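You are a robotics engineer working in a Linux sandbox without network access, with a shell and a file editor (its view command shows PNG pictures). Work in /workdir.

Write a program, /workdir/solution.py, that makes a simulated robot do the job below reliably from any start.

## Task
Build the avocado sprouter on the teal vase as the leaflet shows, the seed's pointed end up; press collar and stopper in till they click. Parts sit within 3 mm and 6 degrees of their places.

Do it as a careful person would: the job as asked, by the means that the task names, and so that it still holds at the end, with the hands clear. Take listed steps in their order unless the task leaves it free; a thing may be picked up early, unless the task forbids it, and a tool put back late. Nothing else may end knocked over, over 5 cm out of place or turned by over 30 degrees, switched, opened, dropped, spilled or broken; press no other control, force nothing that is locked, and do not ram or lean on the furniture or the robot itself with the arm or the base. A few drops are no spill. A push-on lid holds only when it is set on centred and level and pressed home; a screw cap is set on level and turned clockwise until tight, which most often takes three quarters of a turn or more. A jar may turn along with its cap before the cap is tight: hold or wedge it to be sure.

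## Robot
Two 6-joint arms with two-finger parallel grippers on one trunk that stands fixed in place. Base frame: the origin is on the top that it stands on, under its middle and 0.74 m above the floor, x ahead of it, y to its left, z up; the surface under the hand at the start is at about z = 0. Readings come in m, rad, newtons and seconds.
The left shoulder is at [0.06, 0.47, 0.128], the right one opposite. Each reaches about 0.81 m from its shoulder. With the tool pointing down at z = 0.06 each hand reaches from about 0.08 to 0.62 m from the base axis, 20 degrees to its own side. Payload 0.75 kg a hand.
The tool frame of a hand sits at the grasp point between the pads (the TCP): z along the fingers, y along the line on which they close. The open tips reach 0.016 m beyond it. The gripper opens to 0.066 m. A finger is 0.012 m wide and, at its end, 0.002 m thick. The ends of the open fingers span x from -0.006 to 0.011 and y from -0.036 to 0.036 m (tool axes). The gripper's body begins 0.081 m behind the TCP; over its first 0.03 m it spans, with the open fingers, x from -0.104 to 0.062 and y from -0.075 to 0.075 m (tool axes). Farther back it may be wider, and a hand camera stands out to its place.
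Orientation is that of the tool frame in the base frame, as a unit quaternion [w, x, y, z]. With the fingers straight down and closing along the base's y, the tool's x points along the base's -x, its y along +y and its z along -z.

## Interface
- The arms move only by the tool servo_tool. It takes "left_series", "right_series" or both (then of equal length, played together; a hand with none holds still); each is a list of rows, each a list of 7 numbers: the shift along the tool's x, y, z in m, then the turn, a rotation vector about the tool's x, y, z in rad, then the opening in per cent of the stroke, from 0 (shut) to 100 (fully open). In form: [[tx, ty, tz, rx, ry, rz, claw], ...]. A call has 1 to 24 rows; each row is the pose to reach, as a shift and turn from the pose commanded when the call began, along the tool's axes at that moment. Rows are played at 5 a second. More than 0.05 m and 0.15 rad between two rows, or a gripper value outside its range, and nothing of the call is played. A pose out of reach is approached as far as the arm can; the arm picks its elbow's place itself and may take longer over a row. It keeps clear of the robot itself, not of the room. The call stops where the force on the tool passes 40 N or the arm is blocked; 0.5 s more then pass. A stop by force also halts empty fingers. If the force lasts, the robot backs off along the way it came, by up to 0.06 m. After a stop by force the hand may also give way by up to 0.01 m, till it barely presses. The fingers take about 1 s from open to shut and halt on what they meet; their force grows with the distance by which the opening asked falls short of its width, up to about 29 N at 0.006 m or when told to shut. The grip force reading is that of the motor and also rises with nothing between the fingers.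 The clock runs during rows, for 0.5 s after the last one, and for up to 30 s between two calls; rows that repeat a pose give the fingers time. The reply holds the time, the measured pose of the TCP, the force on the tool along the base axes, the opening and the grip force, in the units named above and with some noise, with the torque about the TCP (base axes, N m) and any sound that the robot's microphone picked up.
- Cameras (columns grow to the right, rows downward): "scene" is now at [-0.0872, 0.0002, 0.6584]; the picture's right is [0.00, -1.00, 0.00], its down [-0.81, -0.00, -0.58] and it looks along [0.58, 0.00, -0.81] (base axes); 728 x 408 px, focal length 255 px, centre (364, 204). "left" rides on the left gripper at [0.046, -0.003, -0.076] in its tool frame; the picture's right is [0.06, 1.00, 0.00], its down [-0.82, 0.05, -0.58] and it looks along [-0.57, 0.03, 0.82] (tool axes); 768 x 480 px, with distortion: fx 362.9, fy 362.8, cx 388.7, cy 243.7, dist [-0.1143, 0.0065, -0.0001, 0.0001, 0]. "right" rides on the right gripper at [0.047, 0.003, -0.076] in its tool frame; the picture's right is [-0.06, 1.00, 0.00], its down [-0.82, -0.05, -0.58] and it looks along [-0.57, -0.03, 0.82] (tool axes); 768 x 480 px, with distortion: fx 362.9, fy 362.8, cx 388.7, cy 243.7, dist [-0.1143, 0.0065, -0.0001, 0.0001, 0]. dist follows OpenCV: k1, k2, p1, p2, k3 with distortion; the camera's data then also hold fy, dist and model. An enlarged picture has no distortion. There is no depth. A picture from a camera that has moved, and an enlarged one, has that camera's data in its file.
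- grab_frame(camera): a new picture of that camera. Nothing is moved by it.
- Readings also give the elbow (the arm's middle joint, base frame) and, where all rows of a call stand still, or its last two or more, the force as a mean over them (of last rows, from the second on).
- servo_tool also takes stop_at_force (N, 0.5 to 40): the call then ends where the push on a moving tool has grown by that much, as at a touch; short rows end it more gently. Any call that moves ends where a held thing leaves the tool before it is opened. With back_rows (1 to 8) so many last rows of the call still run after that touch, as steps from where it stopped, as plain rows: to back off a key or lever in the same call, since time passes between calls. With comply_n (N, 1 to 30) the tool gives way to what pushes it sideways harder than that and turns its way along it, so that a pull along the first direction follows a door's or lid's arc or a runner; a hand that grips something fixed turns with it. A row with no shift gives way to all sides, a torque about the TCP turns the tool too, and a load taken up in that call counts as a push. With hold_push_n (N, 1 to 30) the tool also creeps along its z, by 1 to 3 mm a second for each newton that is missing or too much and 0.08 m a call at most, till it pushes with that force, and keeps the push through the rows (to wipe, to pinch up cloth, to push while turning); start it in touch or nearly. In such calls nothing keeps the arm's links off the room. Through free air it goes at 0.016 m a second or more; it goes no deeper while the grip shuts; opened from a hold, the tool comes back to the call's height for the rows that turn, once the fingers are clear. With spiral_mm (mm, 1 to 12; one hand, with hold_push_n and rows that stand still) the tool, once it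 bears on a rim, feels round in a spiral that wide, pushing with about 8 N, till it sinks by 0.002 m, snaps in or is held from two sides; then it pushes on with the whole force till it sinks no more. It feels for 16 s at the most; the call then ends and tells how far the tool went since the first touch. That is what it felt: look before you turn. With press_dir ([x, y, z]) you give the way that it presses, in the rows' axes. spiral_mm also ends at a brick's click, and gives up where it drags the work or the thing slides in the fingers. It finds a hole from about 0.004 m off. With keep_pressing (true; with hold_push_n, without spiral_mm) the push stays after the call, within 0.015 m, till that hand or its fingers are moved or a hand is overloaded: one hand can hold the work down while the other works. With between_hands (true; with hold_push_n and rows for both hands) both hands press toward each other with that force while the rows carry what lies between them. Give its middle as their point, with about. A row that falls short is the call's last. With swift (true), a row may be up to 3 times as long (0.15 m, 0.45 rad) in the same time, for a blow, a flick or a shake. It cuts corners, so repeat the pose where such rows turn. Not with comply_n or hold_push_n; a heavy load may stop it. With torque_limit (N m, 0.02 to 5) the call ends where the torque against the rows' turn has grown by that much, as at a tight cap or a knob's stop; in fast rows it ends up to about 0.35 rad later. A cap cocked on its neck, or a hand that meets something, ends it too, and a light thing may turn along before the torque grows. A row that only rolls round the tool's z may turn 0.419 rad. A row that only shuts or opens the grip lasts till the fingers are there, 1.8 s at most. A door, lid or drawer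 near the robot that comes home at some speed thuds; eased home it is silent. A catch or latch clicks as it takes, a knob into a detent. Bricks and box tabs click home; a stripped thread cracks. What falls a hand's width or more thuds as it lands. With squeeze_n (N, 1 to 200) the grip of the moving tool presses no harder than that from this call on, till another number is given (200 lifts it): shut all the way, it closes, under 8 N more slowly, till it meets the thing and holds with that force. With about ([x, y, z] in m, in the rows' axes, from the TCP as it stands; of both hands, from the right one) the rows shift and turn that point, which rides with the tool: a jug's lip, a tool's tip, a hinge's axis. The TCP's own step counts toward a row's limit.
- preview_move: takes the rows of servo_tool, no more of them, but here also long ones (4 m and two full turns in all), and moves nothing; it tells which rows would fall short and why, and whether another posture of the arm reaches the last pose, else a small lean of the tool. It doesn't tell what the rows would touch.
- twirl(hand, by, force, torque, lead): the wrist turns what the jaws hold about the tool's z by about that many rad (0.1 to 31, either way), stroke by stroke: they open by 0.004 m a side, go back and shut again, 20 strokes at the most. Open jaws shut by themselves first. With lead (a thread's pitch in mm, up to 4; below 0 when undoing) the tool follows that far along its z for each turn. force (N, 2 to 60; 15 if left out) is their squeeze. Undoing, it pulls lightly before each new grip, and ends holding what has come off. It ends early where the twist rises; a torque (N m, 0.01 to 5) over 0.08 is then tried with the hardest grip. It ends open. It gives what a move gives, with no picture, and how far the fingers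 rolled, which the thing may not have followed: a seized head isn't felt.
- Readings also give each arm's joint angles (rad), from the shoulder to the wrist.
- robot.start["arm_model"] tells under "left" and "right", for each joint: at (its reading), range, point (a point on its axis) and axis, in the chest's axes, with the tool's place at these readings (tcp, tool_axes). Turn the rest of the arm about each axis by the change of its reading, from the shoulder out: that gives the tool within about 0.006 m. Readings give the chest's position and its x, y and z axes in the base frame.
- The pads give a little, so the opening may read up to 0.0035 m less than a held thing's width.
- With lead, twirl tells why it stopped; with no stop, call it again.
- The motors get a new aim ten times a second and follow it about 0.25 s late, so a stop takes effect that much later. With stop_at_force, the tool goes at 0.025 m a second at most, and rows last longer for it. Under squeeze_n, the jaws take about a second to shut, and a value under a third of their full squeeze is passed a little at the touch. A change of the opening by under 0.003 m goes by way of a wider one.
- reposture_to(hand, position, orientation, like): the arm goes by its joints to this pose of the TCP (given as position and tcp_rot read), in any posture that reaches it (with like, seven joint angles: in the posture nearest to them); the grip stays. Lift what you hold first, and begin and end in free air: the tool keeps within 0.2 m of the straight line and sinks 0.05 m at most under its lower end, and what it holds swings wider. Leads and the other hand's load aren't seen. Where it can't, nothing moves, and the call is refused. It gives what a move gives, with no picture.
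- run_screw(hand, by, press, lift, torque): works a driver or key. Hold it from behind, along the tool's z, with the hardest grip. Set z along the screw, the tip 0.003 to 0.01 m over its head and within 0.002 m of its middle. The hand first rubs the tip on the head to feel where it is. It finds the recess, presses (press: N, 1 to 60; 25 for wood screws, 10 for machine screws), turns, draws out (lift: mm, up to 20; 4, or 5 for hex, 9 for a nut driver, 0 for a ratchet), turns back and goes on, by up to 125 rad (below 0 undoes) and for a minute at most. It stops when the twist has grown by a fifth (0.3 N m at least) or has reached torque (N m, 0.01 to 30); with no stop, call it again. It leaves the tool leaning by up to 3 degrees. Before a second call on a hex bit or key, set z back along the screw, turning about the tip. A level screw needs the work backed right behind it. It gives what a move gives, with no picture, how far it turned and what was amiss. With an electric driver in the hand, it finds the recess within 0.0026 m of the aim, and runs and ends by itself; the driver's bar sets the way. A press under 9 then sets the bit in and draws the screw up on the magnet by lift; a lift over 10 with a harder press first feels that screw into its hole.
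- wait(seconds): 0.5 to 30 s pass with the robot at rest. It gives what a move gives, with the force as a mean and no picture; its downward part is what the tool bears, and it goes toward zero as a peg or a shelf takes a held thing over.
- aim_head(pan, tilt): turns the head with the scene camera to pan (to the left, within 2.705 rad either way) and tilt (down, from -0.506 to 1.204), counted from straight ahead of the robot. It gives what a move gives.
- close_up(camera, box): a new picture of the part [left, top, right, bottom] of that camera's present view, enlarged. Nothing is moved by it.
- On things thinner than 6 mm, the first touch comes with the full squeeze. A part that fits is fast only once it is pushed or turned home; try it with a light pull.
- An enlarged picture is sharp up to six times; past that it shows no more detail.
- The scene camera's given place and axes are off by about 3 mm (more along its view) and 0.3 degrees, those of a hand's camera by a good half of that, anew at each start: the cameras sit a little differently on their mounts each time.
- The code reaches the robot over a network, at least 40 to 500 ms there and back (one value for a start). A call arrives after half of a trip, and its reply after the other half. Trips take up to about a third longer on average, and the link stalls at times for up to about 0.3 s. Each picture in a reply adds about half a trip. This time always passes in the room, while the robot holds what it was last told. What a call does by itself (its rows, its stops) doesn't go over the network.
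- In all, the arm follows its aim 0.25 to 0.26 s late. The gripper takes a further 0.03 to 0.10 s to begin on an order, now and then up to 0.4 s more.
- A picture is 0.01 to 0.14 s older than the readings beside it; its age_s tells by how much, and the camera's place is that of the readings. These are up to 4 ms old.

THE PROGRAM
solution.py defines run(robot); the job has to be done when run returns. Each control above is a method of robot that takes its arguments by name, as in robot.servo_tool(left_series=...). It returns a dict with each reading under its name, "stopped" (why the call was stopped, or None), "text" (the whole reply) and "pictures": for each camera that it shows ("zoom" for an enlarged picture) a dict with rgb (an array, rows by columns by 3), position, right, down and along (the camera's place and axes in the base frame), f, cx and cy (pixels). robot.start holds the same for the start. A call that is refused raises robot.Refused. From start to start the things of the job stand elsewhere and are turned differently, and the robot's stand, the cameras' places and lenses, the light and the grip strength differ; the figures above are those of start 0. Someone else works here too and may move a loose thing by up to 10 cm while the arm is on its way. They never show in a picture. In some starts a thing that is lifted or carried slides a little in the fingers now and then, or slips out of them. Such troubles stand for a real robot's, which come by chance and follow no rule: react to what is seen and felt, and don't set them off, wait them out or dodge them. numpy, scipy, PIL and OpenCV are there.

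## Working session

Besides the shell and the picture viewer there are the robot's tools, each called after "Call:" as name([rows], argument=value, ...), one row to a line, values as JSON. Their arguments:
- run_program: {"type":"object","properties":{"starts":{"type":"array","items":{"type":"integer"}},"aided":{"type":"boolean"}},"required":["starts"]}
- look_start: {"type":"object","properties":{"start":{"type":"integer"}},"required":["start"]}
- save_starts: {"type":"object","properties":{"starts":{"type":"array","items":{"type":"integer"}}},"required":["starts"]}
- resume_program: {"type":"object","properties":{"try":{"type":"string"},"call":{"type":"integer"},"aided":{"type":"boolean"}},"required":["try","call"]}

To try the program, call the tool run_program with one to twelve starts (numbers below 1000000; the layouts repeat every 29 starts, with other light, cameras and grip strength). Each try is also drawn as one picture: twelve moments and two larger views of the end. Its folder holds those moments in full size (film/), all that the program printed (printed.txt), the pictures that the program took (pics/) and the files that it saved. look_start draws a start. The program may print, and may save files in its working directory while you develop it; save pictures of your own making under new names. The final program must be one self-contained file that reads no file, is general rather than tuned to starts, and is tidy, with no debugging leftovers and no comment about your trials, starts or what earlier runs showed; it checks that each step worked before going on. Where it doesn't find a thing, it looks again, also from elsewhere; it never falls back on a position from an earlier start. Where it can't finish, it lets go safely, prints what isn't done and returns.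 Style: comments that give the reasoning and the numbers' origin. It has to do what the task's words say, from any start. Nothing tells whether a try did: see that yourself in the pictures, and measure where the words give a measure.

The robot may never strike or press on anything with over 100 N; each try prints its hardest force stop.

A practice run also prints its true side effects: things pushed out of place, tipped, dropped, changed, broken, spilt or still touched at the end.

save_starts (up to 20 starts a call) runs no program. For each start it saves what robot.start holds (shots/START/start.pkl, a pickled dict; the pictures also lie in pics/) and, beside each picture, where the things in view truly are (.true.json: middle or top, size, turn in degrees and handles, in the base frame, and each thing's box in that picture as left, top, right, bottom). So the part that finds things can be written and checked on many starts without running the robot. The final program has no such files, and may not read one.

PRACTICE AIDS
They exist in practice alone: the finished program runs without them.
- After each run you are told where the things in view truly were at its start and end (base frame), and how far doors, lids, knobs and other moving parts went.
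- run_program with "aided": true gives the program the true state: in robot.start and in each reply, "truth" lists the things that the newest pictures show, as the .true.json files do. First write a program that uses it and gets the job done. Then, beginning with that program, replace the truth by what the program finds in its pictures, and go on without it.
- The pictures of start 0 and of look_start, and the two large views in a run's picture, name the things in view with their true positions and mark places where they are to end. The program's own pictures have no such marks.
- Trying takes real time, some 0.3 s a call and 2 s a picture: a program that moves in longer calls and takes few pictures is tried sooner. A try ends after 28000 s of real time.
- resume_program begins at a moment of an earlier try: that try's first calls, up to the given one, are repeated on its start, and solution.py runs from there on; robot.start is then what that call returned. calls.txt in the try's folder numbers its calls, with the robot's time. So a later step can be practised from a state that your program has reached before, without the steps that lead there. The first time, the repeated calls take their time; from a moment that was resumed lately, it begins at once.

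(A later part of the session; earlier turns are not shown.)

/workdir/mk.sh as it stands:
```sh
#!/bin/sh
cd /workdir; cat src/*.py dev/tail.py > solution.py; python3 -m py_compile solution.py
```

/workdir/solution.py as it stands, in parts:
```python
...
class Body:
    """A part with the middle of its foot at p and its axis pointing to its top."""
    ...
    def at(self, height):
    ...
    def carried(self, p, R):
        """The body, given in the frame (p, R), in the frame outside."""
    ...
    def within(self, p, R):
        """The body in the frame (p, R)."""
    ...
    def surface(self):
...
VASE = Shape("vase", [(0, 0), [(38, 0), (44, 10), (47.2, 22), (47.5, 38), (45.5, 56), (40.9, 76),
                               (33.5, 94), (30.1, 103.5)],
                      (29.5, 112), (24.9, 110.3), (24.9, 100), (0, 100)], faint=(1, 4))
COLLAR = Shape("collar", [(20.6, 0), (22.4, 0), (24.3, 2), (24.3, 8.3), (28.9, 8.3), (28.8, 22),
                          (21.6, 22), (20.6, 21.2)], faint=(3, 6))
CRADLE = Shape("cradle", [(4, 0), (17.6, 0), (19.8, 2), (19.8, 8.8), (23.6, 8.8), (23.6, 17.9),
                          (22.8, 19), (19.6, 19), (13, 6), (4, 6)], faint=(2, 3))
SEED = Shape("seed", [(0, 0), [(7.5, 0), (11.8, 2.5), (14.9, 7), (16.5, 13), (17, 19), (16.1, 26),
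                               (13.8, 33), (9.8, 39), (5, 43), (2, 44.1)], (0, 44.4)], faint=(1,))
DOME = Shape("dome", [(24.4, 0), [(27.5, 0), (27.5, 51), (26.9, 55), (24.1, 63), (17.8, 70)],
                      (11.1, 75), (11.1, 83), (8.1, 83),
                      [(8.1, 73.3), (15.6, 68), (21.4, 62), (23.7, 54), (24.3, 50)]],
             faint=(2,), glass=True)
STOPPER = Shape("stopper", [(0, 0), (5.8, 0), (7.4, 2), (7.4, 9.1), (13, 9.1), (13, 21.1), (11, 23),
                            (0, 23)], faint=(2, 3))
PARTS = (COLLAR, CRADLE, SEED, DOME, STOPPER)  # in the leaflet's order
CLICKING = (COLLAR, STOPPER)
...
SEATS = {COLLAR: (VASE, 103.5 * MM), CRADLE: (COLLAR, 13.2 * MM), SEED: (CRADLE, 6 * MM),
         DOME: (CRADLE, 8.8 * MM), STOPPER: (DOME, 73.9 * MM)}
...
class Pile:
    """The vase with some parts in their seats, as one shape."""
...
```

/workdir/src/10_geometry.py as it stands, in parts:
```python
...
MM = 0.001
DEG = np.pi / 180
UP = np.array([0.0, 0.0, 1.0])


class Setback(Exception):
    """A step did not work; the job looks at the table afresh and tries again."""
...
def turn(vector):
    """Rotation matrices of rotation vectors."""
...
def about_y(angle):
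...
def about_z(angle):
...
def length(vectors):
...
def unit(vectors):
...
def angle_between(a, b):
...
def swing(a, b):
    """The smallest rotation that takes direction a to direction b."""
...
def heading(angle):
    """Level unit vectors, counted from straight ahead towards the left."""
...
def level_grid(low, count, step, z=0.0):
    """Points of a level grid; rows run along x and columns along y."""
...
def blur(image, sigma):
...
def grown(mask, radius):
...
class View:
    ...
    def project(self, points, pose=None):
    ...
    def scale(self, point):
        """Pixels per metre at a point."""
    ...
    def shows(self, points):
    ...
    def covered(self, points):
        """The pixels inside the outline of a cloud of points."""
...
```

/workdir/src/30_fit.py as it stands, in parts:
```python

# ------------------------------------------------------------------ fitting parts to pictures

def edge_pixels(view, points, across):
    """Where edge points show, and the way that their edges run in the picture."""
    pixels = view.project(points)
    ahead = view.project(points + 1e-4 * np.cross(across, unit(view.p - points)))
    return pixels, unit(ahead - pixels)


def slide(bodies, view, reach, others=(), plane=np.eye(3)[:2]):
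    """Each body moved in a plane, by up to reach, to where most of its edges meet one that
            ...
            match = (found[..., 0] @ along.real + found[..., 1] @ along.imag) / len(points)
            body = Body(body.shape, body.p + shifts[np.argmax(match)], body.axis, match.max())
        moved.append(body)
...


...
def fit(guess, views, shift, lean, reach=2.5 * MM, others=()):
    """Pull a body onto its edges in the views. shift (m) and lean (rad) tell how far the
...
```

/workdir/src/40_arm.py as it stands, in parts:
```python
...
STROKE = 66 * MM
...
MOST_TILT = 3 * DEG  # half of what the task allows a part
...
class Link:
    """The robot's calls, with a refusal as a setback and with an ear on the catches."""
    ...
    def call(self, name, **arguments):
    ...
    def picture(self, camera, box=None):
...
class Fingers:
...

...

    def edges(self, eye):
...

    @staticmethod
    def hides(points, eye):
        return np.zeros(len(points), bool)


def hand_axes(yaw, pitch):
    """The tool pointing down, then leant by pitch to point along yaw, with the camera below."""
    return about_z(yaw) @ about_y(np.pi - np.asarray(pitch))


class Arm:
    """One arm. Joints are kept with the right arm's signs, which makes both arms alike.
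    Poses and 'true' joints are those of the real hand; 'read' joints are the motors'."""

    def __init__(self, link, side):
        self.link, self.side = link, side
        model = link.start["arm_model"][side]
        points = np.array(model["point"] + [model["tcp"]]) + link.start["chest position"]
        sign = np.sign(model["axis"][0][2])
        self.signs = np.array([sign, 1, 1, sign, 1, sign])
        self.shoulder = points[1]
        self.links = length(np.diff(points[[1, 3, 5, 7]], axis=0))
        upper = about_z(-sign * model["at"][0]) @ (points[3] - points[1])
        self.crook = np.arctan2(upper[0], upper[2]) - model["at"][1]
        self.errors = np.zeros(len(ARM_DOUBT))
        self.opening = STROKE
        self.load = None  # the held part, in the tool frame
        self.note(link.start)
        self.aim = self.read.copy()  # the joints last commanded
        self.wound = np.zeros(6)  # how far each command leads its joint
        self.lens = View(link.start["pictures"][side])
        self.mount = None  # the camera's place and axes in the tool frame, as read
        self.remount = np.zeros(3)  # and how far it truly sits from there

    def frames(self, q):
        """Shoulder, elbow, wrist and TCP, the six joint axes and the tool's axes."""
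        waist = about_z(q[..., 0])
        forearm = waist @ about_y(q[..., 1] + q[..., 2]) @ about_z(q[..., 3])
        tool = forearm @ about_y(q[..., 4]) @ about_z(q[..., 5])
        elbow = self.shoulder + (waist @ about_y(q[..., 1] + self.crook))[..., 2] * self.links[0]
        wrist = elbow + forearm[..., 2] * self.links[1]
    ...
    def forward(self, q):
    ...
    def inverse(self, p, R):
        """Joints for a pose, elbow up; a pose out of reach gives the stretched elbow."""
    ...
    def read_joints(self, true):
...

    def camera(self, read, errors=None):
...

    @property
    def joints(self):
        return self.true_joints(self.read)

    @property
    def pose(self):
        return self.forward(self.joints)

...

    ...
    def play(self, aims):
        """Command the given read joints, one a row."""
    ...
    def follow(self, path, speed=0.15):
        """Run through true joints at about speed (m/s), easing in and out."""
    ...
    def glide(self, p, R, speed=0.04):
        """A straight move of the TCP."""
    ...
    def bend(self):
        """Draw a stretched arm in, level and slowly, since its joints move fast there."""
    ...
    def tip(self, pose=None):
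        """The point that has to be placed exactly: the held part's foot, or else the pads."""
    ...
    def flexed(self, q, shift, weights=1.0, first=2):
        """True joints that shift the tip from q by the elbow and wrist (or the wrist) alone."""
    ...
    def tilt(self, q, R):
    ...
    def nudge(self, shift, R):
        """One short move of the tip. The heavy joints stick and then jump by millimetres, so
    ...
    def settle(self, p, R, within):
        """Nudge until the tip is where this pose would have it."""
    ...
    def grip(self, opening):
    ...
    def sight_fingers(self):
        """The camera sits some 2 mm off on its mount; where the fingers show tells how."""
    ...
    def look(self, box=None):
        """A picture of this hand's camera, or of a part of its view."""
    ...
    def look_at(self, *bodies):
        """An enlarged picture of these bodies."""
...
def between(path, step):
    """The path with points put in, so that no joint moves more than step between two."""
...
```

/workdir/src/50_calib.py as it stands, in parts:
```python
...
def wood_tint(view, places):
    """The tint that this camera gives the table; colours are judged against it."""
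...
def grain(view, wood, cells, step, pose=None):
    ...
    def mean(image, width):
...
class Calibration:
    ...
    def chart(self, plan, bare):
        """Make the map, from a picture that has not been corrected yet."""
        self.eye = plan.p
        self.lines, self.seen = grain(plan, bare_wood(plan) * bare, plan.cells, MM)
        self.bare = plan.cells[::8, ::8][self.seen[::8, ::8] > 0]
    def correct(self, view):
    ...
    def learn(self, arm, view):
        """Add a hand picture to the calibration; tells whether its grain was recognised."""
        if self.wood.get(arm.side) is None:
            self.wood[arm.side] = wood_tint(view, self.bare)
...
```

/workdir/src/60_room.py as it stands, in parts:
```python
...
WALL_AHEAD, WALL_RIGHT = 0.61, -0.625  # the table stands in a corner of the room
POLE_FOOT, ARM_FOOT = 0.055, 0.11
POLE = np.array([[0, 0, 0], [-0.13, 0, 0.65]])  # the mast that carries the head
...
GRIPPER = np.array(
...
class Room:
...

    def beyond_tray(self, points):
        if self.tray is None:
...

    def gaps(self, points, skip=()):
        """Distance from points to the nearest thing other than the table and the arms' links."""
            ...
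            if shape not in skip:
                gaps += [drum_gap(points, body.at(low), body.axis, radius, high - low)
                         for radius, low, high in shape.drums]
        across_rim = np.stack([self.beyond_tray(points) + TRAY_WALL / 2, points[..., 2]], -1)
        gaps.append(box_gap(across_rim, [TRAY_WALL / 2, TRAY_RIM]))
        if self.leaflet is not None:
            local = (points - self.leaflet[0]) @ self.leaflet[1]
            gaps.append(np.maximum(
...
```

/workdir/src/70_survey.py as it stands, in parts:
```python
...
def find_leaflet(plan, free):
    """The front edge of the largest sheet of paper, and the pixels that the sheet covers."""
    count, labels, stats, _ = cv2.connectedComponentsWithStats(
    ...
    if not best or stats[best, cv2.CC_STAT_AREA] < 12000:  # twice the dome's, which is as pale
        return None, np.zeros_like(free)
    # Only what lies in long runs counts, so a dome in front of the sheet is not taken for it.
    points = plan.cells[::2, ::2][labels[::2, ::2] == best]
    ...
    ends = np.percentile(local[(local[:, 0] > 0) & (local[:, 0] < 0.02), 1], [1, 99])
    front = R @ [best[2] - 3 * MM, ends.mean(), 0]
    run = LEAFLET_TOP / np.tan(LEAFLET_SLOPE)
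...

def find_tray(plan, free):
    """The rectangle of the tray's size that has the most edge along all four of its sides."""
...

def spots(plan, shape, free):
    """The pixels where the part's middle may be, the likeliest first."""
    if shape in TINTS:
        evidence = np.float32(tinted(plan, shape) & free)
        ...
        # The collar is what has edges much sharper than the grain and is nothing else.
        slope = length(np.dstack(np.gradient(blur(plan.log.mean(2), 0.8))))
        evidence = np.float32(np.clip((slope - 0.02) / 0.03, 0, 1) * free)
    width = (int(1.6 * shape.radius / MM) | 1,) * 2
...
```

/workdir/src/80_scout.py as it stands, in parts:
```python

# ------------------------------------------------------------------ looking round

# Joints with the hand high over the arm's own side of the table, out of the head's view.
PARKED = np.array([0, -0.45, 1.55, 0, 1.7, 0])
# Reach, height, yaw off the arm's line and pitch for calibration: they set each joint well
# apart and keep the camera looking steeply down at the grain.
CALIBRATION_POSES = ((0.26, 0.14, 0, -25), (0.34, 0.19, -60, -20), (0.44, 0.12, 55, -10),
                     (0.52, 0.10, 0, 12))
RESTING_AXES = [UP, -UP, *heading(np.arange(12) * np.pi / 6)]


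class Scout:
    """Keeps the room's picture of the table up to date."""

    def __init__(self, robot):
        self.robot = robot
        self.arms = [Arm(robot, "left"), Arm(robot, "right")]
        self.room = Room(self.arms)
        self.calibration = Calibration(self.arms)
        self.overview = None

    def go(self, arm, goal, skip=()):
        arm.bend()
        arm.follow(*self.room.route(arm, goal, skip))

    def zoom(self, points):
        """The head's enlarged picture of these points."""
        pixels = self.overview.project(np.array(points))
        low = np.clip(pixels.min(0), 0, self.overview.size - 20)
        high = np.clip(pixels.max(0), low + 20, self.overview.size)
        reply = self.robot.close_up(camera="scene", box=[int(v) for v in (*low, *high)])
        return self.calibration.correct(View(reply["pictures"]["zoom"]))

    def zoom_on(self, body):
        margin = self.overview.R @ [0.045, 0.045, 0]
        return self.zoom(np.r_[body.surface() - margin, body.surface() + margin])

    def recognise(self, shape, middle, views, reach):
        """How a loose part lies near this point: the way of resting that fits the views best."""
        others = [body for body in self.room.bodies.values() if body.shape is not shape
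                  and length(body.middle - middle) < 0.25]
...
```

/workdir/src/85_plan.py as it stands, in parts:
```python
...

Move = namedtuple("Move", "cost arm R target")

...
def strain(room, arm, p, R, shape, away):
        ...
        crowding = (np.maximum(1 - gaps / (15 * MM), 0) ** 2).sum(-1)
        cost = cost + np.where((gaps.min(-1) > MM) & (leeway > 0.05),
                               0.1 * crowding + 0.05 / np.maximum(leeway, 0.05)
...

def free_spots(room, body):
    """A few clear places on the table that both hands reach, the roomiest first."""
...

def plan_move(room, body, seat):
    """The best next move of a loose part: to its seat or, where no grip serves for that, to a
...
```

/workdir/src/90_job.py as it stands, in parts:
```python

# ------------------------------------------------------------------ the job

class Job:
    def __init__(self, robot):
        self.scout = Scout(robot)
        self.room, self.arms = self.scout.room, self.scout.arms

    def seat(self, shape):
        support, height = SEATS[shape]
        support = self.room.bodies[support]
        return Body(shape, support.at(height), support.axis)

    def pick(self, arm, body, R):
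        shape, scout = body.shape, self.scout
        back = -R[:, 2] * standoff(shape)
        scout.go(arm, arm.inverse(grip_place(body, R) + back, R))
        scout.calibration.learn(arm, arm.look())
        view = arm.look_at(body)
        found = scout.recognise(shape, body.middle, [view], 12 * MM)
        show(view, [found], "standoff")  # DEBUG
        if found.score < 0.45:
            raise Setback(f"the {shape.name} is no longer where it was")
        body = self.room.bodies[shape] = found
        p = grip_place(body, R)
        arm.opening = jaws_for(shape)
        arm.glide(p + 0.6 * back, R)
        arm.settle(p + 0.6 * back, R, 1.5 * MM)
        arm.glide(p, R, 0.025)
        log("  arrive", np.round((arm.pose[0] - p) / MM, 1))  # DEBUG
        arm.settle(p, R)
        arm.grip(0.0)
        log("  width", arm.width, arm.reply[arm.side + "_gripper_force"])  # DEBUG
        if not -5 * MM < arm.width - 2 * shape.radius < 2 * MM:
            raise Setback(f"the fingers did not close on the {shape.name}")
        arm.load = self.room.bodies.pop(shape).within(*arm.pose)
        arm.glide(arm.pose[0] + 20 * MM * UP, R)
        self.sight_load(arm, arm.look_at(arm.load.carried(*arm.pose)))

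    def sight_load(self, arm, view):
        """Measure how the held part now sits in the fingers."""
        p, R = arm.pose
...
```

```bash
cd /workdir && python3 - <<'E'
def sub(f,a,b):
    s=open(f).read(); assert s.count(a)==1,(f,a,s.count(a)); open(f,'w').write(s.replace(a,b))
def cut(f,a,b,new):
    s=open(f).read(); i=s.index(a); j=len(s) if b is None else s.index(b,i); open(f,'w').write(s[:i]+new+s[j:])

open('src/30_fit.py','a').write('''

def refit(guess, views, shift, lean, tips, others=(), plane=LEVEL):
    """Like fit, but the part may also have slid in a plane and tipped by one of the rotation
    vectors tips. That is believed only where it fits clearly better."""
    found = fit(guess, views, shift, lean, others=others)
    tipped = [Body(guess.shape, guess.middle - axis * guess.shape.height / 2, axis)
              for axis in turn(tips) @ guess.axis]
    tipped = sorted(slide(tipped, views[0], 12 * MM, others, plane), key=score_of)[-3:]
    rival = max((fit(body, views, 2.5 * shift, 2.5 * lean, others=others) for body in tipped),
                key=score_of)
    log("      refit", round(found.score, 2), round(rival.score, 2))  # DEBUG
    return rival if rival.score > found.score + 0.07 else found
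''')
sub('src/30_fit.py','plane=np.eye(3)[:2]','plane=LEVEL')
sub('src/30_fit.py','def edge_pixels(','''def score_of(body):
    return body.score


def edge_pixels(''')
sub('src/30_fit.py','''fitting parts to pictures

''','''fitting parts to pictures

FOUND = 0.45  # a part's score is 0.6 to 1 where it is, and under 0.3 on the bare table


''')
sub('src/10_geometry.py','UP = np.array([0.0, 0.0, 1.0])\n','UP = np.array([0.0, 0.0, 1.0])\nLEVEL = np.eye(3)[:2]\n')

f='src/60_room.py'
sub(f,'POLE_FOOT, ARM_FOOT','STRAY = 0.1  # how far someone else may move a loose thing\nPOLE_FOOT, ARM_FOOT')
sub(f,'''    def beyond_tray(self''','''    def where(self, shape):
        if shape not in self.bodies:
            raise Setback(f"the {shape.name} was not found")
        return self.bodies[shape]

    def pile(self):
        return Body(Pile(self.built), self.where(VASE).p * [1, 1, 0])

    def seat(self, shape):
        """The part in its place."""
        support, height = SEATS[shape]
        return Body(shape, self.where(support).at(height))

    def near(self, shape, point):
        """The other things that could hide a part at this point."""
        return [body for body in self.bodies.values()
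                if body.shape is not shape and length(body.middle - point) < 0.25]

    def beyond_tray(self''')
sub(f,'def gaps(self, points, skip=()):','def gaps(self, points, skip=(), stray=0.0):')
sub(f,'drum_gap(points, body.at(low), body.axis, radius, high - low)','drum_gap(points, body.at(low), body.axis, radius, high - low)')
sub(f,'''                         for radius, low, high in shape.drums]
''','''                         for radius, low, high in shape.drums]
            if stray:
                gaps.append(drum_gap(points, body.middle * [1, 1, 0], UP, shape.radius + stray,
                                     body.surface()[:, 2].max()))
''')
cut(f,'    @staticmethod\n    def _balls',None,'''    @staticmethod
    def balls(arm, q, opening, load=None):
        """For each row of true joints, the middles of balls that hold arm, hand and load,
        and their radii."""
        # The fingers are placed to a millimetre; the rest is given 6 mm more.
        in_hand = np.concatenate([finger_balls(opening), GRIPPER + [0, 0, 0, 6 * MM]]
                                 + ([body_balls(load)] if load else []))
        joints, _, tool = arm.frames(q)
        hand = joints[..., 3:, :] + in_hand[:, :3] @ np.swapaxes(tool, -1, -2)
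        shares = np.linspace(0.2, 1, 6)[:, None]
        links = [joints[..., i:i + 1, :] * (1 - shares) + joints[..., i + 1:i + 2, :] * shares
                 for i in (0, 1)]
        # The upper arm's lower half stands over its own foot and can meet nothing.
        # Its top is crooked, and the crook stands out behind the elbow.
        crook = arm.shoulder + (about_z(q[..., :1]) @ about_y(q[..., 1:2]))[..., 2] * arm.links[0]
        points = np.concatenate([hand, links[0][..., 3:, :], links[1], crook], -2)
        return points, np.r_[in_hand[:, 3], [0.045] * 9, 0.055]

    def ball_gaps(self, arm, q, opening, load=None, skip=(), stray=0.0):
        points, radii = self.balls(arm, q, opening, load)
        gaps = np.minimum(self.gaps(points, skip, stray), points[..., 2] - self.floor(points))
        for other in self.arms:
            if other is not arm:
                joints = other.frames(other.joints)[0]
                for start, end, radius in zip(joints, joints[1:], (0.05, 0.05, 0.11)):
                    gaps = np.minimum(gaps, rod_gap(points, start, end, radius))
        return gaps - radii

    def clearance(self, arm, q, stray=0.0):
        """The least gap round the arm and its hand as that now is."""
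        return self.ball_gaps(arm, q, max(arm.opening, arm.width), arm.load, (), stray).min(-1)

    def admits(self, arm, q, margin):
        return (arm.leeway(q) > 0) & (self.clearance(arm, q) > margin)

    def shafts(self, arm, q):
        """Clear ways straight up from q, of several lengths."""
        p, R = arm.forward(q)
        path = np.r_[[q], arm.inverse(p + np.outer(np.arange(1, 26) * 0.01, UP), R)]
        gaps, leeway = self.clearance(arm, path), arm.leeway(path)
        # Close to a thing or to a joint's end, a shaft only has to come no closer than its foot.
        clear = (gaps > min(gaps[0] - MM, 5 * MM)) & (leeway > min(leeway[0] - 0.01, 0))
        top = np.cumprod(clear).sum()
        return [path[:count] for count in np.unique(np.minimum([1, 4, 8, 13, 19, 26], top))]

    def route(self, arm, goal):
        """The shortest clear way found to the true joints goal, and its speed. Its first leg
        goes straight up and across, if need be drawn in, and its second straight down."""
        ways, downs = [], self.shafts(arm, goal)
        for up in self.shafts(arm, arm.joints):
            for down in downs:
                a, b = up[-1], down[-1]
                high = [np.r_[q[0], PARKED[1:5], (a[5] + b[5]) / 2] for q in (a, b)]
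                lifted = (a + b) / 2 + [0, -0.25, 0, 0, 0, 0]
                for vias in ([], [lifted], [np.mean(high, 0)], high):
                    ways.append((up, np.array([a, *vias, b]), down[::-1]))
        ways.sort(key=lambda way: length(np.diff(np.concatenate(way)[:, :3], axis=0)).sum())
        # Where it can, the arm passes over all places that a thing may have been moved to.
        # At speed the soft joints cut corners by up to 2 cm.
        for stray, margin, speed in ((STRAY, 25 * MM, 0.15), (0, 25 * MM, 0.15), (0, 12 * MM, 0.06)):
            for up, across, down in ways:
                ends = self.clearance(arm, across[[0, -1]], stray)
                if ends.min() < 0:
                    continue
                path = between(across, 0.03)
                run = np.r_[0, np.cumsum(length(np.diff(arm.forward(path)[0], axis=0)))]
                ramps = np.minimum(ends[0] + 0.3 * run, ends[1] + 0.3 * (run[-1] - run))
                if (self.clearance(arm, path, stray) > np.minimum(margin, ramps - MM)).all():
                    log("  route", arm.side, stray, margin, len(up), len(across), len(down))  # DEBUG
                    return np.r_[up, across], down, speed
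        raise Setback(f"no clear way for the {arm.side} arm")
''')
sub(f,'STRAY = 0.1','''# Joints with the hand high over the arm's own side of the table, out of the head's view.
PARKED = np.array([0, -0.45, 1.55, 0, 1.7, 0])
STRAY = 0.1''')

f='src/70_survey.py'
sub(f,'"""The front edge of the largest sheet of paper, and the pixels that the sheet covers."""','"""The middle of the front edge of the largest sheet of paper, and the sheet\'s axes."""')
sub(f,'        return None, np.zeros_like(free)\n','        return None\n')
cut(f,'    front = R @ [best[2]','def find_tray','''    return R @ [best[2] - 3 * MM, ends.mean(), 0], R


def open_table(plan, room):
    """The part of the plan that neither the robot nor any thing found so far covers."""
    free = off_robot(plan, room.arms) & (plan.cells[..., 0] < WALL_AHEAD)
    outlines = [body.surface() for body in room.bodies.values()]
    if room.leaflet is not None:
        run = LEAFLET_TOP / np.tan(LEAFLET_SLOPE)
        corners = [(x, side * LEAFLET_WIDTH / 2, z) for x, z in ((0, 0), (run, LEAFLET_TOP))
                   for side in (-1.04, 1.04)]
        outlines.append(room.leaflet[0] + corners @ room.leaflet[1].T)
    for points in outlines:
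        free &= ~grown(plan.covered(points), 6)
    return free


''')
sub(f,'def spots(plan, shape, free):\n    """The pixels where the part\'s middle may be, the likeliest first."""\n','def spots(plan, shape, room):\n    """The pixels where the part\'s middle may be, the likeliest first."""\n    free = open_table(plan, room)\n')
sub(f,'''        slope = length(np.dstack(np.gradient(blur(plan.log.mean(2), 0.8))))
''','''        free &= np.abs(room.beyond_tray(plan.cells) + 2 * MM) > 10 * MM
        slope = length(np.dstack(np.gradient(blur(plan.log.mean(2), 0.8))))
''')

open('src/80_scout.py','w').write('''

# ------------------------------------------------------------------ looking round

# Reach, height, yaw off the arm's line and pitch for calibration, and the least turn of the
# waist outwards. They set each joint well apart and keep the camera steeply over the grain.
CALIBRATION_POSES = ((0.30, 0.16, 0, -25, -15), (0.26, 0.14, 20, -25, -85),
                     (0.34, 0.19, -60, -20, -85), (0.44, 0.12, 55, -10, -85),
                     (0.52, 0.10, 0, 12, -85))
# Reach and turn of the waist from which a hand sees what the head cannot.
LOOKOUTS = ((0.30, -80), (0.44, -60), (0.44, -35), (0.34, -5))
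RESTING_AXES = [UP, -UP, *heading(np.arange(12) * np.pi / 6)]
# The ways in which a part that has not gone into its seat may lean.
LEANINGS = np.r_[[0 * UP], *(heading(np.arange(6) * np.pi / 3) * a * DEG for a in (11, 22))]


class Scout:
    """Keeps the room's picture of the table up to date."""

    def __init__(self, link):
        self.link = link
        self.arms = [Arm(link, "left"), Arm(link, "right")]
        self.room = Room(self.arms)
        self.calibration = Calibration(self.arms)
        self.overview = None

    def go(self, arm, goal, wary=False):
        """Move to the true joints goal; a wary arm looks again before it comes down."""
        arm.bend()
        across, down, speed = self.room.route(arm, goal)
        if wary:
            arm.follow(across, speed)
            self.confirm(arm)
            arm.follow(down, speed / 2)
        else:
            arm.follow(np.r_[across, down], speed)

    def park(self, arm):
        if np.abs(arm.joints - PARKED).max() > 0.15:
            self.go(arm, PARKED)

    def zoom(self, points):
        """The head's enlarged picture of these points."""
        pixels = self.overview.project(np.array(points))
        low = np.clip(pixels.min(0), 0, self.overview.size - 20)
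        high = np.clip(pixels.max(0), low + 20, self.overview.size)
        return self.calibration.correct(self.link.picture("scene", [*low, *high]))

    def zoom_on(self, *bodies):
        points = np.concatenate([body.surface() for body in bodies])
        margin = self.overview.R @ [0.045, 0.045, 0]
        return self.zoom(np.r_[points - margin, points + margin])

    def confirm(self, arm=None):
        """Make sure that all that the head or this hand can see is still where it was."""
        room = self.room
        things = [room.pile()] + [body for shape, body in room.bodies.items()
                                  if shape in PARTS and shape not in room.built]
        view = self.zoom_on(*things)
        cameras = [(view, self.zoom_on)]
        if arm is not None:
            points, radii = room.balls(arm, arm.joints, arm.width, arm.load)
            for point, pixel, radius in zip(points, view.project(points), radii + 15 * MM):
                cv2.circle(view.open, np.int32(np.clip(pixel, -9999, 9999)),
                           int(radius * view.scale(point)), 0, -1)
            cameras.append((arm.look(), arm.look_at))
        for thing in things:
            others, scores = [other for other in things if other is not thing], []
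            for view, enlarge in cameras:
                if view.shows(thing.surface()).mean() > 0.9 and max(scores, default=0) < FOUND:
                    scores.append(fit(thing, [view], 2 * MM, DEG, others=others).score)
                    log("  confirm", thing.shape.name, enlarge.__name__, round(scores[-1], 2))  # DEBUG
                    if scores[-1] < FOUND:
                        scores.append(refit(thing, [enlarge(thing)], MM, DEG, [0 * UP], others).score)
            if max(scores, default=1) < FOUND:
                for view, enlarge in cameras:  # DEBUG
                    show(view, things, "gone_" + enlarge.__name__)  # DEBUG
                raise Setback(f"the {thing.shape.name} is no longer where it was")

    def recognise(self, shape, middle, view, reach):
        """How a loose part lies near this point: the way of resting that fits the view best."""
        others, pixel = self.room.near(shape, middle), view.project(middle)
        guesses = [resting(shape, view, pixel, self.room, axis)
                   for axis in (RESTING_AXES if shape in PARTS else [UP])]
        guesses = slide(guesses, view, reach, others)
        guesses[2:] = sorted(guesses[2:], key=score_of)[-3:]
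        found = []
        for guess in guesses:
            # A part may stand a few degrees aslant, with its rim on the tray's.
            lean = [3, 3, 0] if abs(guess.axis[2]) > 0.5 else [4, 4, 10]
            found.append(fit(guess, [view], np.array([2, 2, 0.7]) * MM, np.array(lean) * DEG,
                             others=others))
        log("   ", shape.name, [round(b.score, 2) for b in found])  # DEBUG
        return max(found, key=lambda body: body.score + 0.05 * (body.axis[2] > 0.5))

    def on_pile(self, shape, view):
        """How the part sits at its seat, going by this view."""
        seat = self.room.seat(shape)
        return refit(seat, [view], 1.5 * MM, 2 * DEG, LEANINGS, self.room.near(shape, seat.p))

    def take_stock(self, view):
        """Note which parts are on the vase still, and whether the next one is perched there."""
        room = self.room
        while room.built and self.on_pile(room.built[-1], view).score < 0.7 * FOUND:
            del room.bodies[room.built.pop()]
        for shape in PARTS[len(room.built):][:1]:
            body = self.on_pile(shape, view)
            log("  perched?", shape.name, round(body.score, 2))  # DEBUG
            if body.score > 1.4 * FOUND:  # the pile's own edges flatter the score
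                room.enter(body)

    def search(self, plan, enlarge):
        """Look in a plan for all that is not found yet; enlarge gives a closer picture."""
        room = self.room
        # Each thing that is found is left out of the search for the fainter ones after it.
        for shape in (VASE, CRADLE, STOPPER, SEED, DOME, COLLAR):
            for pixel in () if shape in room.bodies else spots(plan, shape, room):
                forms = [Pile(room.built), VASE] if shape is VASE and room.built else [shape]
                guess = resting(forms[0], plan, pixel, room)
                view = enlarge(guess)
                body = max((self.recognise(form, guess.middle, view, 25 * MM) for form in forms),
                           key=score_of)
                show(view, [body], "find")  # DEBUG
                if body.score > FOUND:
                    log("  found", shape.name, np.round(body.axis, 2), truth(body))  # DEBUG
                    room.enter(body)
                    if shape is VASE:
                        room.enter(room.pile())
                        self.take_stock(view)
                    break

    def survey(self):
        """Find the leaflet, the tray, the vase and the loose parts with the head."""
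        room = self.room
        plan = stitch([self.zoom([[x, y, 0] for x in xs for y in ys])
                       for xs in ((-0.09, 0.22), (0.2, 0.7)) for ys in ((-0.5, -0.04), (-0.06, 0.46))])
        # Between the two arms' feet most of what the head sees is table.
        middle = level_grid([0.05, -0.3], (30, 65), 10 * MM).reshape(-1, 3)
        plan.wood = self.calibration.wood["scene"] = wood_tint(plan, middle)
        room.bodies = {}
        room.leaflet = find_leaflet(plan, off_robot(plan, self.arms))
        room.tray = find_tray(plan, open_table(plan, room))
        self.search(plan, self.zoom_on)
        return plan

    def look_round(self):
        """Let the hands look from other sides for whatever the head has not found."""
        room = self.room
        for arm in self.arms[::-1]:
            for reach, waist in LOOKOUTS:
                bearing = np.sign(arm.shoulder[1]) * waist * DEG
                q = arm.inverse(arm.shoulder * [1, 1, 0] + heading(bearing) * reach + 0.2 * UP,
                                hand_axes(bearing, -12 * DEG))
                if len(room.bodies) <= len(PARTS) and not arm.load and room.admits(arm, q, 0.03):
                    arm.opening = STROKE
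                    self.go(arm, q)
                    plan = stitch([arm.look()])
                    plan.wood = self.calibration.wood[arm.side]
                    self.search(plan, arm.look_at)
            self.park(arm)

    def calibrate(self, arm):
        """Show the hand's camera the grain from several postures."""
        sighted, learnt = arm.sight_fingers(), 0
        view, bare = arm.look(), self.calibration.bare
        for reach, height, yaw, pitch, waist in CALIBRATION_POSES:
            bearings = np.sign(arm.shoulder[1]) * np.arange(waist, 11, 5) * DEG
            postures = arm.inverse(arm.shoulder * [1, 1, 0] + heading(bearings) * reach + height * UP,
                                   hand_axes(bearings + yaw * DEG, pitch * DEG))
            postures = postures[self.room.admits(arm, postures, 0.04)]
            wood = []
            for view.p, view.R in zip(*arm.camera(arm.read_joints(postures))):
                wood.append(np.sum(view.shows(bare) & (length(bare - view.p) < 1.4 * view.p[2])))
            if wood:
                # The first bearings lead over the middle of the table, where the work is.
                self.go(arm, postures[np.argmax(np.array(wood) >= 0.7 * max(wood))])
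                sighted = sighted or arm.sight_fingers()
                learnt += self.calibration.learn(arm, arm.look())
        self.park(arm)
        return learnt >= 2

    def begin(self):
        for arm in self.arms:
            arm.bend()
            arm.follow([arm.joints + [0, -0.3, 0, 0, 0, 0], PARKED])
        self.link.call("aim_head", pan=0.0, tilt=1.1)
        self.overview = self.link.picture("scene")
        room, plan = self.room, self.survey()
        self.calibration.chart(plan, open_table(plan, room) & (room.beyond_tray(plan.cells) > 15 * MM))
        for arm in self.arms:
            self.calibrate(arm)
        for place in [body.p for body in room.bodies.values()] + \\
                [thing[0] for thing in (room.tray, room.leaflet) if thing]:
            place += self.calibration.drift(place)
        self.look_round()
''')

f='src/85_plan.py'
sub(f,'(gaps.min(-1) > MM)','(gaps.min(-1) > 0.4 * MM)')
sub(f,'def free_spots(room, body):','def free_spots(room, shape):')
s=open(f).read(); i=s.index('def free_spots'); j=s.index('def plan_move')
open(f,'w').write(s[:i]+s[i:j].replace('body.shape','shape')+'''def holds_on(room, body):
    """The ways to take a loose part, as moves that have no target yet."""
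    return [Move(cost, arm, R, held(body.shape, R.T @ body.axis), None)
            for arm in room.arms for cost, R in grips(room, arm, body)]


def plan_move(room, holds, seat):
    """The best move of a part with one of these holds: to its seat or, where none serves for
    that, to a spot on the table from which one does, righting the part on the way."""

    def best(moves):
        return min(moves, key=lambda move: move.cost, default=Move(np.inf, *[None] * 4))

    def towards(target, choices, extra=0.0):
        return best(hold._replace(target=target, cost=hold.cost + extra
                                  + best_setting(room, hold.arm, hold.load, target)[0])
                    for hold in choices)

    moves = [towards(seat, holds)] if seat else []
    log("  direct", round(best(moves).cost, 2))  # DEBUG
    if holds and best(moves).cost > 4.5:  # two easy moves cost about that much together
        shape = holds[0].load.shape
        for spot in free_spots(room, shape):
            stand = Body(shape, spot)
            onward = towards(seat, holds_on(room, stand)).cost if seat else 0
            # No grip gives half a turn, so a part on its head is first laid on its side.
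            side = Body(shape, spot + [-shape.height / 2, 0, shape.radius], [1, 0, 0])
            moves += [towards(stand, holds, onward), towards(side, holds, 12)]
    if not np.isfinite(best(moves).cost):
        raise Setback("no hold serves for the next part where it is")
    return best(moves)
''')
sub(f,'"cost arm R target"','"cost arm R load target"')

open('src/90_job.py','w').write('''

# ------------------------------------------------------------------ the job

# Newtons beyond the arm's friction: a touch, and a press that is twice what a catch needs.
TOUCH, PRESS = 5, 16
# A part counts as seated inside these, which leaves the task's 3 mm and 6 degrees room
# for the error of measuring.
SEATED = 2.3 * MM, 4.5 * DEG
ATTEMPTS = 7  # for any one part


class Job:
    def __init__(self, robot):
        self.link = Link(robot)
        self.scout = Scout(self.link)
        self.room, self.arms = self.scout.room, self.scout.arms

    def pick(self, arm, body, R, wary):
        """Take a loose part with the tool's axes near R and lift it clear."""
        shape, scout, room = body.shape, self.scout, self.room
        arm.opening = STROKE
        scout.go(arm, arm.inverse(grip_place(body, R) - R[:, 2] * standoff(shape), R), wary)
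        scout.calibration.learn(arm, arm.look())
        view = arm.look_at(body)
        found = scout.on_pile(shape, view) if body.p[2] > VASE.height - 0.02 \\
            else scout.recognise(shape, body.middle, view, 12 * MM)
        show(view, [found], "standoff")  # DEBUG
        log("  standoff", np.round((found.middle - body.middle) / MM, 1), np.round(found.axis, 2), round(found.score, 2), truth(found))  # DEBUG
        if found.score < FOUND:
            raise Setback(f"the {shape.name} is no longer where it was")
        room.enter(found)
        if angle_between(found.axis, body.axis) > 25 * DEG:
            return False
        # The pads close square to the part's axis, however it leans or lies.
        R = swing(R[:, 1], unit(R[:, 1] - found.axis * (found.axis @ R[:, 1]))) @ R
        p = grip_place(found, R)
        near = p - 0.6 * R[:, 2] * standoff(shape)
        arm.opening = jaws_for(shape)
        arm.glide(near, R)
        arm.settle(near, R, 2 * MM)
        arm.glide(p + 1.5 * MM * UP, R, 0.025)
        log("  arrive", np.round((arm.pose[0] - p) / MM, 1))  # DEBUG
        arm.settle(p, R, 0.7 * MM)
        arm.grip(0.0)
        log("  width", arm.width)  # DEBUG
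        if not -6 * MM < arm.width - 2 * shape.radius < 2 * MM:
            arm.grip(jaws_for(shape))
            raise Setback(f"the fingers did not close on the {shape.name}")
        arm.load = room.bodies.pop(shape).within(*arm.pose)
        arm.load.p[1] -= arm.load.middle[1]  # closing centres it
        arm.glide(arm.pose[0] + (lift_over(room, found) + 20 * MM) * UP, R)
        self.sight_load(arm, arm.look_at(arm.load.carried(*arm.pose)))
        return True

    def sight_load(self, arm, view):
        """Measure how the held part now sits in the fingers."""
        p, R = arm.pose
        # It can slide along the pads and swing about the line between them.
        body = refit(arm.load.carried(p, R), [view], R * [MM, 0.5 * MM, 0.7 * MM],
                     R * [DEG, 1.5 * DEG, DEG], np.outer(np.arange(-30, 31, 10) * DEG, R[:, 1]),
                     plane=R.T[::2])
        show(view, [body], "load")  # DEBUG
        log("  load", np.round((body.within(p, R).middle - arm.load.middle) / MM, 1), np.round(np.cross(arm.load.axis, body.within(p, R).axis) / DEG, 1), round(body.score, 2), arm.width, truth(body))  # DEBUG
        if not arm.holding:
            raise Setback(f"the {body.shape.name} slipped out of the fingers")
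        if body.score > 0.7 * FOUND:
            arm.load = body.within(p, R)

    def look_past_load(self, arm, target):
        """A picture of the held part and of where it goes, with the part measured and masked."""
        view = arm.look_at(arm.load.carried(*arm.pose), Body(COLLAR, target.p))
        self.sight_load(arm, view)
        if not target.shape.glass:
            view.open[grown(view.covered(arm.load.carried(*arm.pose).surface()), 2)] = 0
        return view

    def sight_seat(self, shape, views, reach):
        """Find the pile, and then within its play the part that this one goes on."""
        room, support = self.room, SEATS[shape][0]
        pile, = slide([room.pile()], views[0], reach)
        pile = fit(pile, views, np.array([2, 2, 1]) * MM, 0.15 * DEG, 1.5 * MM)
        show(views[-1], [pile], "seat")  # DEBUG
        if pile.score < FOUND:
            raise Setback("the vase is no longer where it was")
        room.enter(pile)
        found = fit(room.bodies[support], views, np.array([0.6, 0.6, 0.2]) * MM, 0.15 * DEG, MM,
                    room.near(support, pile.p))
        log("  seat", support.name, np.round(pile.p / MM, 1), round(pile.score, 2), np.round((found.p - room.bodies[support].p) / MM, 1), round(found.score, 2), truth(found))  # DEBUG
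        room.enter(found)
        return room.seat(shape)

    @staticmethod
    def aim_for(arm, target, R):
        """The hand's pose, near the axes R, that brings the held part to the target."""
        if angle_between(R @ arm.load.axis, target.axis) > 10 * DEG:
            raise Setback(f"the {target.shape.name} has swung in the fingers")
        R = swing(R @ arm.load.axis, target.axis) @ R
        return target.p - R @ arm.load.p, R

    def lower(self, arm, target, R, depth, catches=0):
        """Bring the held part down its last depth in short steps that keep it centred, and
        press until so many catches hold. Tells whether it went home."""
        friction, lead, height = arm.force[2], arm.aim - arm.read, np.inf
        for _ in range(40):
            miss = target.p - arm.tip()
            if height + miss[2] > 1.2 * MM:  # still sinking freely
                friction, lead = min(arm.force[2], friction + 2), arm.aim - arm.read
            height, waiting = -miss[2], self.link.catches < catches
            log("   lower", np.round(-miss / MM, 1), "tilt", round(arm.tilt(arm.joints, R) / DEG, 1), "push", round(arm.force[2] - friction, 1), self.link.catches)  # DEBUG
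            # A catch begins to bite 4 mm over its seat; higher up, only a rim pushes back.
            limit = PRESS if waiting and height < 5.5 * MM else TOUCH
            if arm.force[2] - friction > limit or height < (-3 * MM if waiting else 0.6 * MM):
                break
            off_centre = height > depth and length(miss[:2]) > 0.6 * MM
            floor = depth + 1.5 * MM if off_centre else -4 * MM if waiting else -0.5 * MM
            arm.nudge(np.r_[0.8 * miss[:2], -np.clip(height - floor, 0, 2.5 * MM)], R)
        # Left pressing, the hand would jump down as the fingers open.
        arm.play([arm.read + lead] * 2)
        return height < 1.5 * MM

    def let_go(self, arm, R):
        shape = arm.load.shape
        self.room.enter(arm.load.carried(*arm.pose))
        arm.load = None
        arm.grip(jaws_for(shape))
        arm.glide(arm.pose[0] - R[:, 2] * standoff(shape), R, 0.03)

    def set_down(self, arm, target, wary):
        """Put the held part on the table."""
        R = best_setting(self.room, arm, arm.load, target)[1]
        axis = R @ arm.load.axis
        target = Body(target.shape, target.middle - axis * target.shape.height / 2, axis)
        p, R = self.aim_for(arm, target, R)
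        self.scout.go(arm, arm.inverse(p + 20 * MM * UP, R), wary)
        self.look_past_load(arm, target)
        p, R = self.aim_for(arm, target, R)
        arm.glide(p + 5 * MM * UP, R, 0.025)
        self.lower(arm, target, R, np.inf)
        self.let_go(arm, R)

    def mount(self, arm, seat):
        """Put the held part in its seat, and see whether it has stayed there."""
        shape, room = seat.shape, self.room
        p, R = self.aim_for(arm, seat, best_setting(room, arm, arm.load, seat)[1])
        rise, depth = lift_over(room, seat), SEATS[shape][0].height - SEATS[shape][1]
        catches = sum(part in CLICKING for part in room.built + [shape])
        # The hand first stands a little beyond the seat, so that the camera sees past the part.
        hover = p + UP * (rise + 15 * MM)
        beyond = np.clip(0.024 - (seat.at(rise) - hover) @ R[:, 0], 0, 0.035) * -R[:, 0] * [1, 1, 0]
        postures = arm.inverse(hover + np.outer([1, 0.5, 0], beyond), R)
        self.scout.go(arm, [*postures[room.admits(arm, postures, 8 * MM)], postures[-1]][0])
        views = [self.look_past_load(arm, seat)]
        seat = self.sight_seat(shape, views, 12 * MM)
        p, R = self.aim_for(arm, seat, R)
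        arm.glide(p + UP * (rise + 10 * MM), R)
        arm.settle(p + UP * (rise + 10 * MM), R, 2.5 * MM)
        # From this posture the elbow and wrist alone bring the part home, upright.
        entry = arm.flexed(arm.inverse(p, R), UP * (depth + 5 * MM))
        if arm.tilt(entry, R) > MOST_TILT:
            entry = arm.inverse(p + UP * (depth + 5 * MM), R)
        arm.glide(*arm.forward(entry), 0.025)
        views.append(self.look_past_load(arm, seat))
        seat = self.sight_seat(shape, views, 2 * MM)
        R = self.aim_for(arm, seat, R)[1]
        if not self.lower(arm, seat, R, depth, catches):
            arm.glide(arm.pose[0] + UP * (rise + 10 * MM), R, 0.025)
            return False
        self.link.catches = catches  # at its full depth a part is past its catch
        self.let_go(arm, R)
        view = arm.look_at(seat)
        body = self.scout.on_pile(shape, view)
        show(view, [body], "set")  # DEBUG
        log("  set", np.round((body.middle - seat.middle) / MM, 1), np.round(body.axis[:2] / DEG, 1), round(body.score, 2), truth(body))  # DEBUG
        if body.score < FOUND:
            raise Setback(f"the {shape.name} is not on the vase")
        room.enter(body)
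        if self.link.catches < catches and shape in CLICKING \\
                or length(body.middle - seat.middle) > SEATED[0] \\
                or angle_between(body.axis, UP) > SEATED[1]:
            return False
        room.enter(Body(shape, np.r_[body.middle[:2], seat.p[2]]))
        room.built.append(shape)
        return True

    def carrier(self):
        return next((arm for arm in self.arms if arm.load), None)

    def advance(self, wary):
        """One move of the next part towards its seat."""
        room, shape, arm = self.room, PARTS[len(self.room.built)], self.carrier()
        if arm is None:
            for idle in self.arms:
                self.scout.park(idle)
            if wary:
                self.scout.confirm()
            body = room.where(shape)
            move = plan_move(room, holds_on(room, body), room.seat(shape))
            arm = move.arm
            note(shape.name, arm.side, round(move.cost, 2), "pitch", round(np.arcsin(move.R[2, 0]) / -DEG), np.round(move.target.p, 3))  # DEBUG
            if not self.pick(arm, body, move.R, wary):
                return
        seat = room.seat(shape) if arm.load.shape is shape else None
        target = plan_move(room, [Move(0, arm, None, arm.load, None)], seat).target
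        if target is seat:
            done = self.mount(arm, seat)
            if not done:  # DEBUG
                note("  NOT SEATED", shape.name)  # DEBUG
        else:
            self.set_down(arm, target, wary)

    def regroup(self):
        """After a setback: both arms out of the way, and a fresh look at everything."""
        for arm in self.arms:
            if arm.load:
                arm.grip(0.0)
                if not arm.holding:
                    arm.load = None
            self.scout.park(arm)
        self.scout.survey()
        self.scout.look_round()

    def build(self):
        self.scout.begin()
        attempts, upset = [0] * len(PARTS), False
        while len(self.room.built) < len(PARTS) and max(attempts) < ATTEMPTS:
            try:
                if upset:
                    self.regroup()
                stage = len(self.room.built)
                attempts[stage] += 1
                self.advance(wary=attempts[stage] < 5)
                upset = False
            except Setback as setback:
                note("Setback:", setback)  # DEBUG
                attempts[len(self.room.built)] += upset
                upset = True
        for arm in self.arms:
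            self.scout.park(arm)
        view = self.scout.zoom_on(self.room.pile())  # DEBUG
        for shape in self.room.built:  # DEBUG
            body = self.scout.on_pile(shape, view)  # DEBUG
            log("final", shape.name, np.round((body.middle - self.room.seat(shape).middle) / MM, 1), np.round(body.axis[:2] / DEG, 1), round(body.score, 2), truth(body))  # DEBUG


def run(robot):
    robot = Spy(robot)  # DEBUG
    job = Job(robot)
    robot.job = job  # DEBUG
    job.build()
''')
sub('src/40_arm.py','''    @property
    def claw(self):''','''    @property
    def holding(self):
        """Whether the fingers are still as far apart as the load could keep them."""
        return self.width > 0.7 * self.load.shape.radius

    @property
    def claw(self):''')
sub('src/50_calib.py','''        if self.wood.get(arm.side) is None:''','''        keep("learn", arm.side, view, arm.mount, arm.remount)  # DEBUG
        if self.wood.get(arm.side) is None:''')
sub('src/50_calib.py','''        self.eye = plan.p
''','''        keep("chart", plan, bare)  # DEBUG
        self.eye = plan.p
''')
open('dev/tail.py','w').write('''

import pickle, time
CALLS=[0]; TRUTH={}; QUIET=[False]
TN={'vase':'sprouting vase','collar':'cork collar','cradle':'seed cradle','seed':'avocado seed','dome':'glass dome','stopper':'vent stopper'}
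np.set_printoptions(suppress=True,linewidth=200)
def log(*a,**k):
    with open('log.txt','a') as f: print(*a,file=f,**k)
def note(*a):
    print(f'[{CALLS[0]}]',*a); log(f'[{CALLS[0]}]',*a)
def pack(v):
    if not isinstance(v,View): return v
    d={k:x for k,x in v.__dict__.items() if k not in('log','cells')}
    d['rgb']=np.uint8(v.rgb) if v.rgb.dtype==np.uint8 else np.float16(v.rgb); d['open']=np.uint8(v.open); return d
def keep(*a):
    with open('keep.pkl','ab') as f: pickle.dump([pack(x) for x in a],f)
class Spy:
    def __init__(self,r): self.r=r; self.start=r.start; self.Refused=r.Refused; keep('start',{k:v for k,v in r.start.items()})
    def __getattr__(self,n):
        def f(**k):
            CALLS[0]+=1; out=getattr(self.r,n)(**k)
            if out.get('pictures'): TRUTH.clear()
            for t in out.get('truth',[]) or []: TRUTH[t['name']]=t
            if out.get('heard') or out.get('stopped'): note('   heard',out.get('heard'),'stopped',out.get('stopped'))
            if 'short' in out.get('text',''): note([l for l in out['text'].split('\\n') if 'short' in l])
            return out
        return f
def truth(b):
    t=TRUTH.get(TN[b.shape.name]); me=f"mine {np.round(b.middle/MM,1)} {angle_between(b.axis,UP)/DEG:.1f}"
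    return '| '+me if t is None else f"| true {t['centre']} tilt {t['tilt']} "+me
def show(v,bodies,tag):
    im=(255*(v.rgb[...,::-1]/255.)**.7).astype(np.uint8).copy()
    im[cv2.Canny(np.uint8(v.open*255),50,100)>0]=(255,0,255)
    for b in bodies:
        for u in v.project(b.edges(v)[0]): cv2.circle(im,tuple(int(x) for x in u*16),18,(0,255,0),-1,cv2.LINE_AA,4)
    cv2.imwrite(f'dbg_{CALLS[0]:03d}_{tag}.jpg',im)
''')
E
./mk.sh; python3 --version; python3 -m pyflakes solution.py 2>&1 | head
```

```text
Python 3.13.15
python3.13: No module named pyflakes
```

Call:
run_program(starts=[37,39], aided=true)

```text
start 37: the program ran to its end; ended at 396 s after 236 calls; force stops 0; side effects: none; picture: runs/016_start37/film.png
truly, at the start (base frame, m): sprouting vase middle [0.307, 0.086, 0.056], turned 20.0 degrees; seed cradle middle [0.174, -0.227, 0.01], turned 148.0 degrees; avocado seed middle [0.309, -0.307, 0.022], turned 51.0 degrees; glass dome middle [0.291, -0.241, 0.047], turned 90.0 degrees; cork collar middle [0.361, -0.154, 0.016], turned 130.0 degrees; vent stopper middle [0.172, -0.128, 0.012], turned 29.0 degrees; sprouter parts tray middle [0.322, -0.17, 0.007], turned -90.0 degrees; sprouter leaflet middle [0.582, -0.107, 0.133], turned -97.0 degrees
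truly, at the end (base frame, m): sprouting vase middle [0.307, 0.086, 0.056], turned 20.0 degrees; seed cradle middle [0.307, 0.086, 0.126], turned -136.0 degrees; avocado seed middle [0.308, 0.087, 0.145], turned 20.0 degrees; glass dome middle [0.308, 0.086, 0.167], turned 30.0 degrees; cork collar middle [0.307, 0.086, 0.115], turned 100.0 degrees; vent stopper middle [0.308, 0.086, 0.211], turned 44.0 degrees
[45] collar right 1.4 pitch 25 [0.301 0.083 0.104]
[76]    heard snap stopped None
[86] cradle right 1.48 pitch 25 [0.304 0.085 0.116]
[130] seed right 1.58 pitch 25 [0.304 0.086 0.122]
[165] dome right 1.19 pitch 33 [0.304 0.086 0.125]
[199] stopper left 1.08 pitch 18 [0.305 0.087 0.199]
[230]    heard snap stopped None

start 39: the program ran to its end; ended at 383 s after 237 calls; force stops 0; side effects: none; picture: runs/016_start39/film.png
truly, at the start (base frame, m): sprouting vase middle [0.205, 0.017, 0.056], turned -178.0 degrees; seed cradle middle [0.087, -0.148, 0.01], turned 98.0 degrees; avocado seed middle [0.32, -0.12, 0.027], turned -18.0 degrees; glass dome middle [0.241, -0.396, 0.042], turned 143.0 degrees; cork collar middle [0.327, 0.117, 0.011], turned 151.0 degrees; vent stopper middle [0.375, -0.291, 0.012], turned -8.0 degrees; sprouter leaflet middle [0.527, 0.023, 0.133], turned -83.0 degrees; sprouter parts tray middle [0.272, -0.22, 0.007], turned -90.0 degrees
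truly, at the end (base frame, m): sprouting vase middle [0.205, 0.017, 0.056], turned -178.0 degrees; seed cradle middle [0.205, 0.019, 0.126], turned 82.0 degrees; avocado seed middle [0.206, 0.019, 0.145], turned -31.0 degrees; glass dome middle [0.205, 0.019, 0.167], turned -157.0 degrees; cork collar middle [0.205, 0.018, 0.115], turned 125.0 degrees; vent stopper middle [0.205, 0.019, 0.211], turned 73.0 degrees; sprouter parts tray middle [0.272, -0.22, 0.007], turned -90.0 degrees
[41] collar left 0.94 pitch 10 [0.203 0.015 0.104]
[66]    heard snap stopped None
[72] cradle right 0.88 pitch 10 [0.206 0.016 0.116]
[108] seed right 0.96 pitch 10 [0.207 0.016 0.123]
[145] dome right 0.58 pitch 10 [0.206 0.016 0.125]
[189] stopper right 1.39 pitch 18 [0.206 0.018 0.2  ]
[219]    heard snap stopped None
[220]    heard pop stopped None
```

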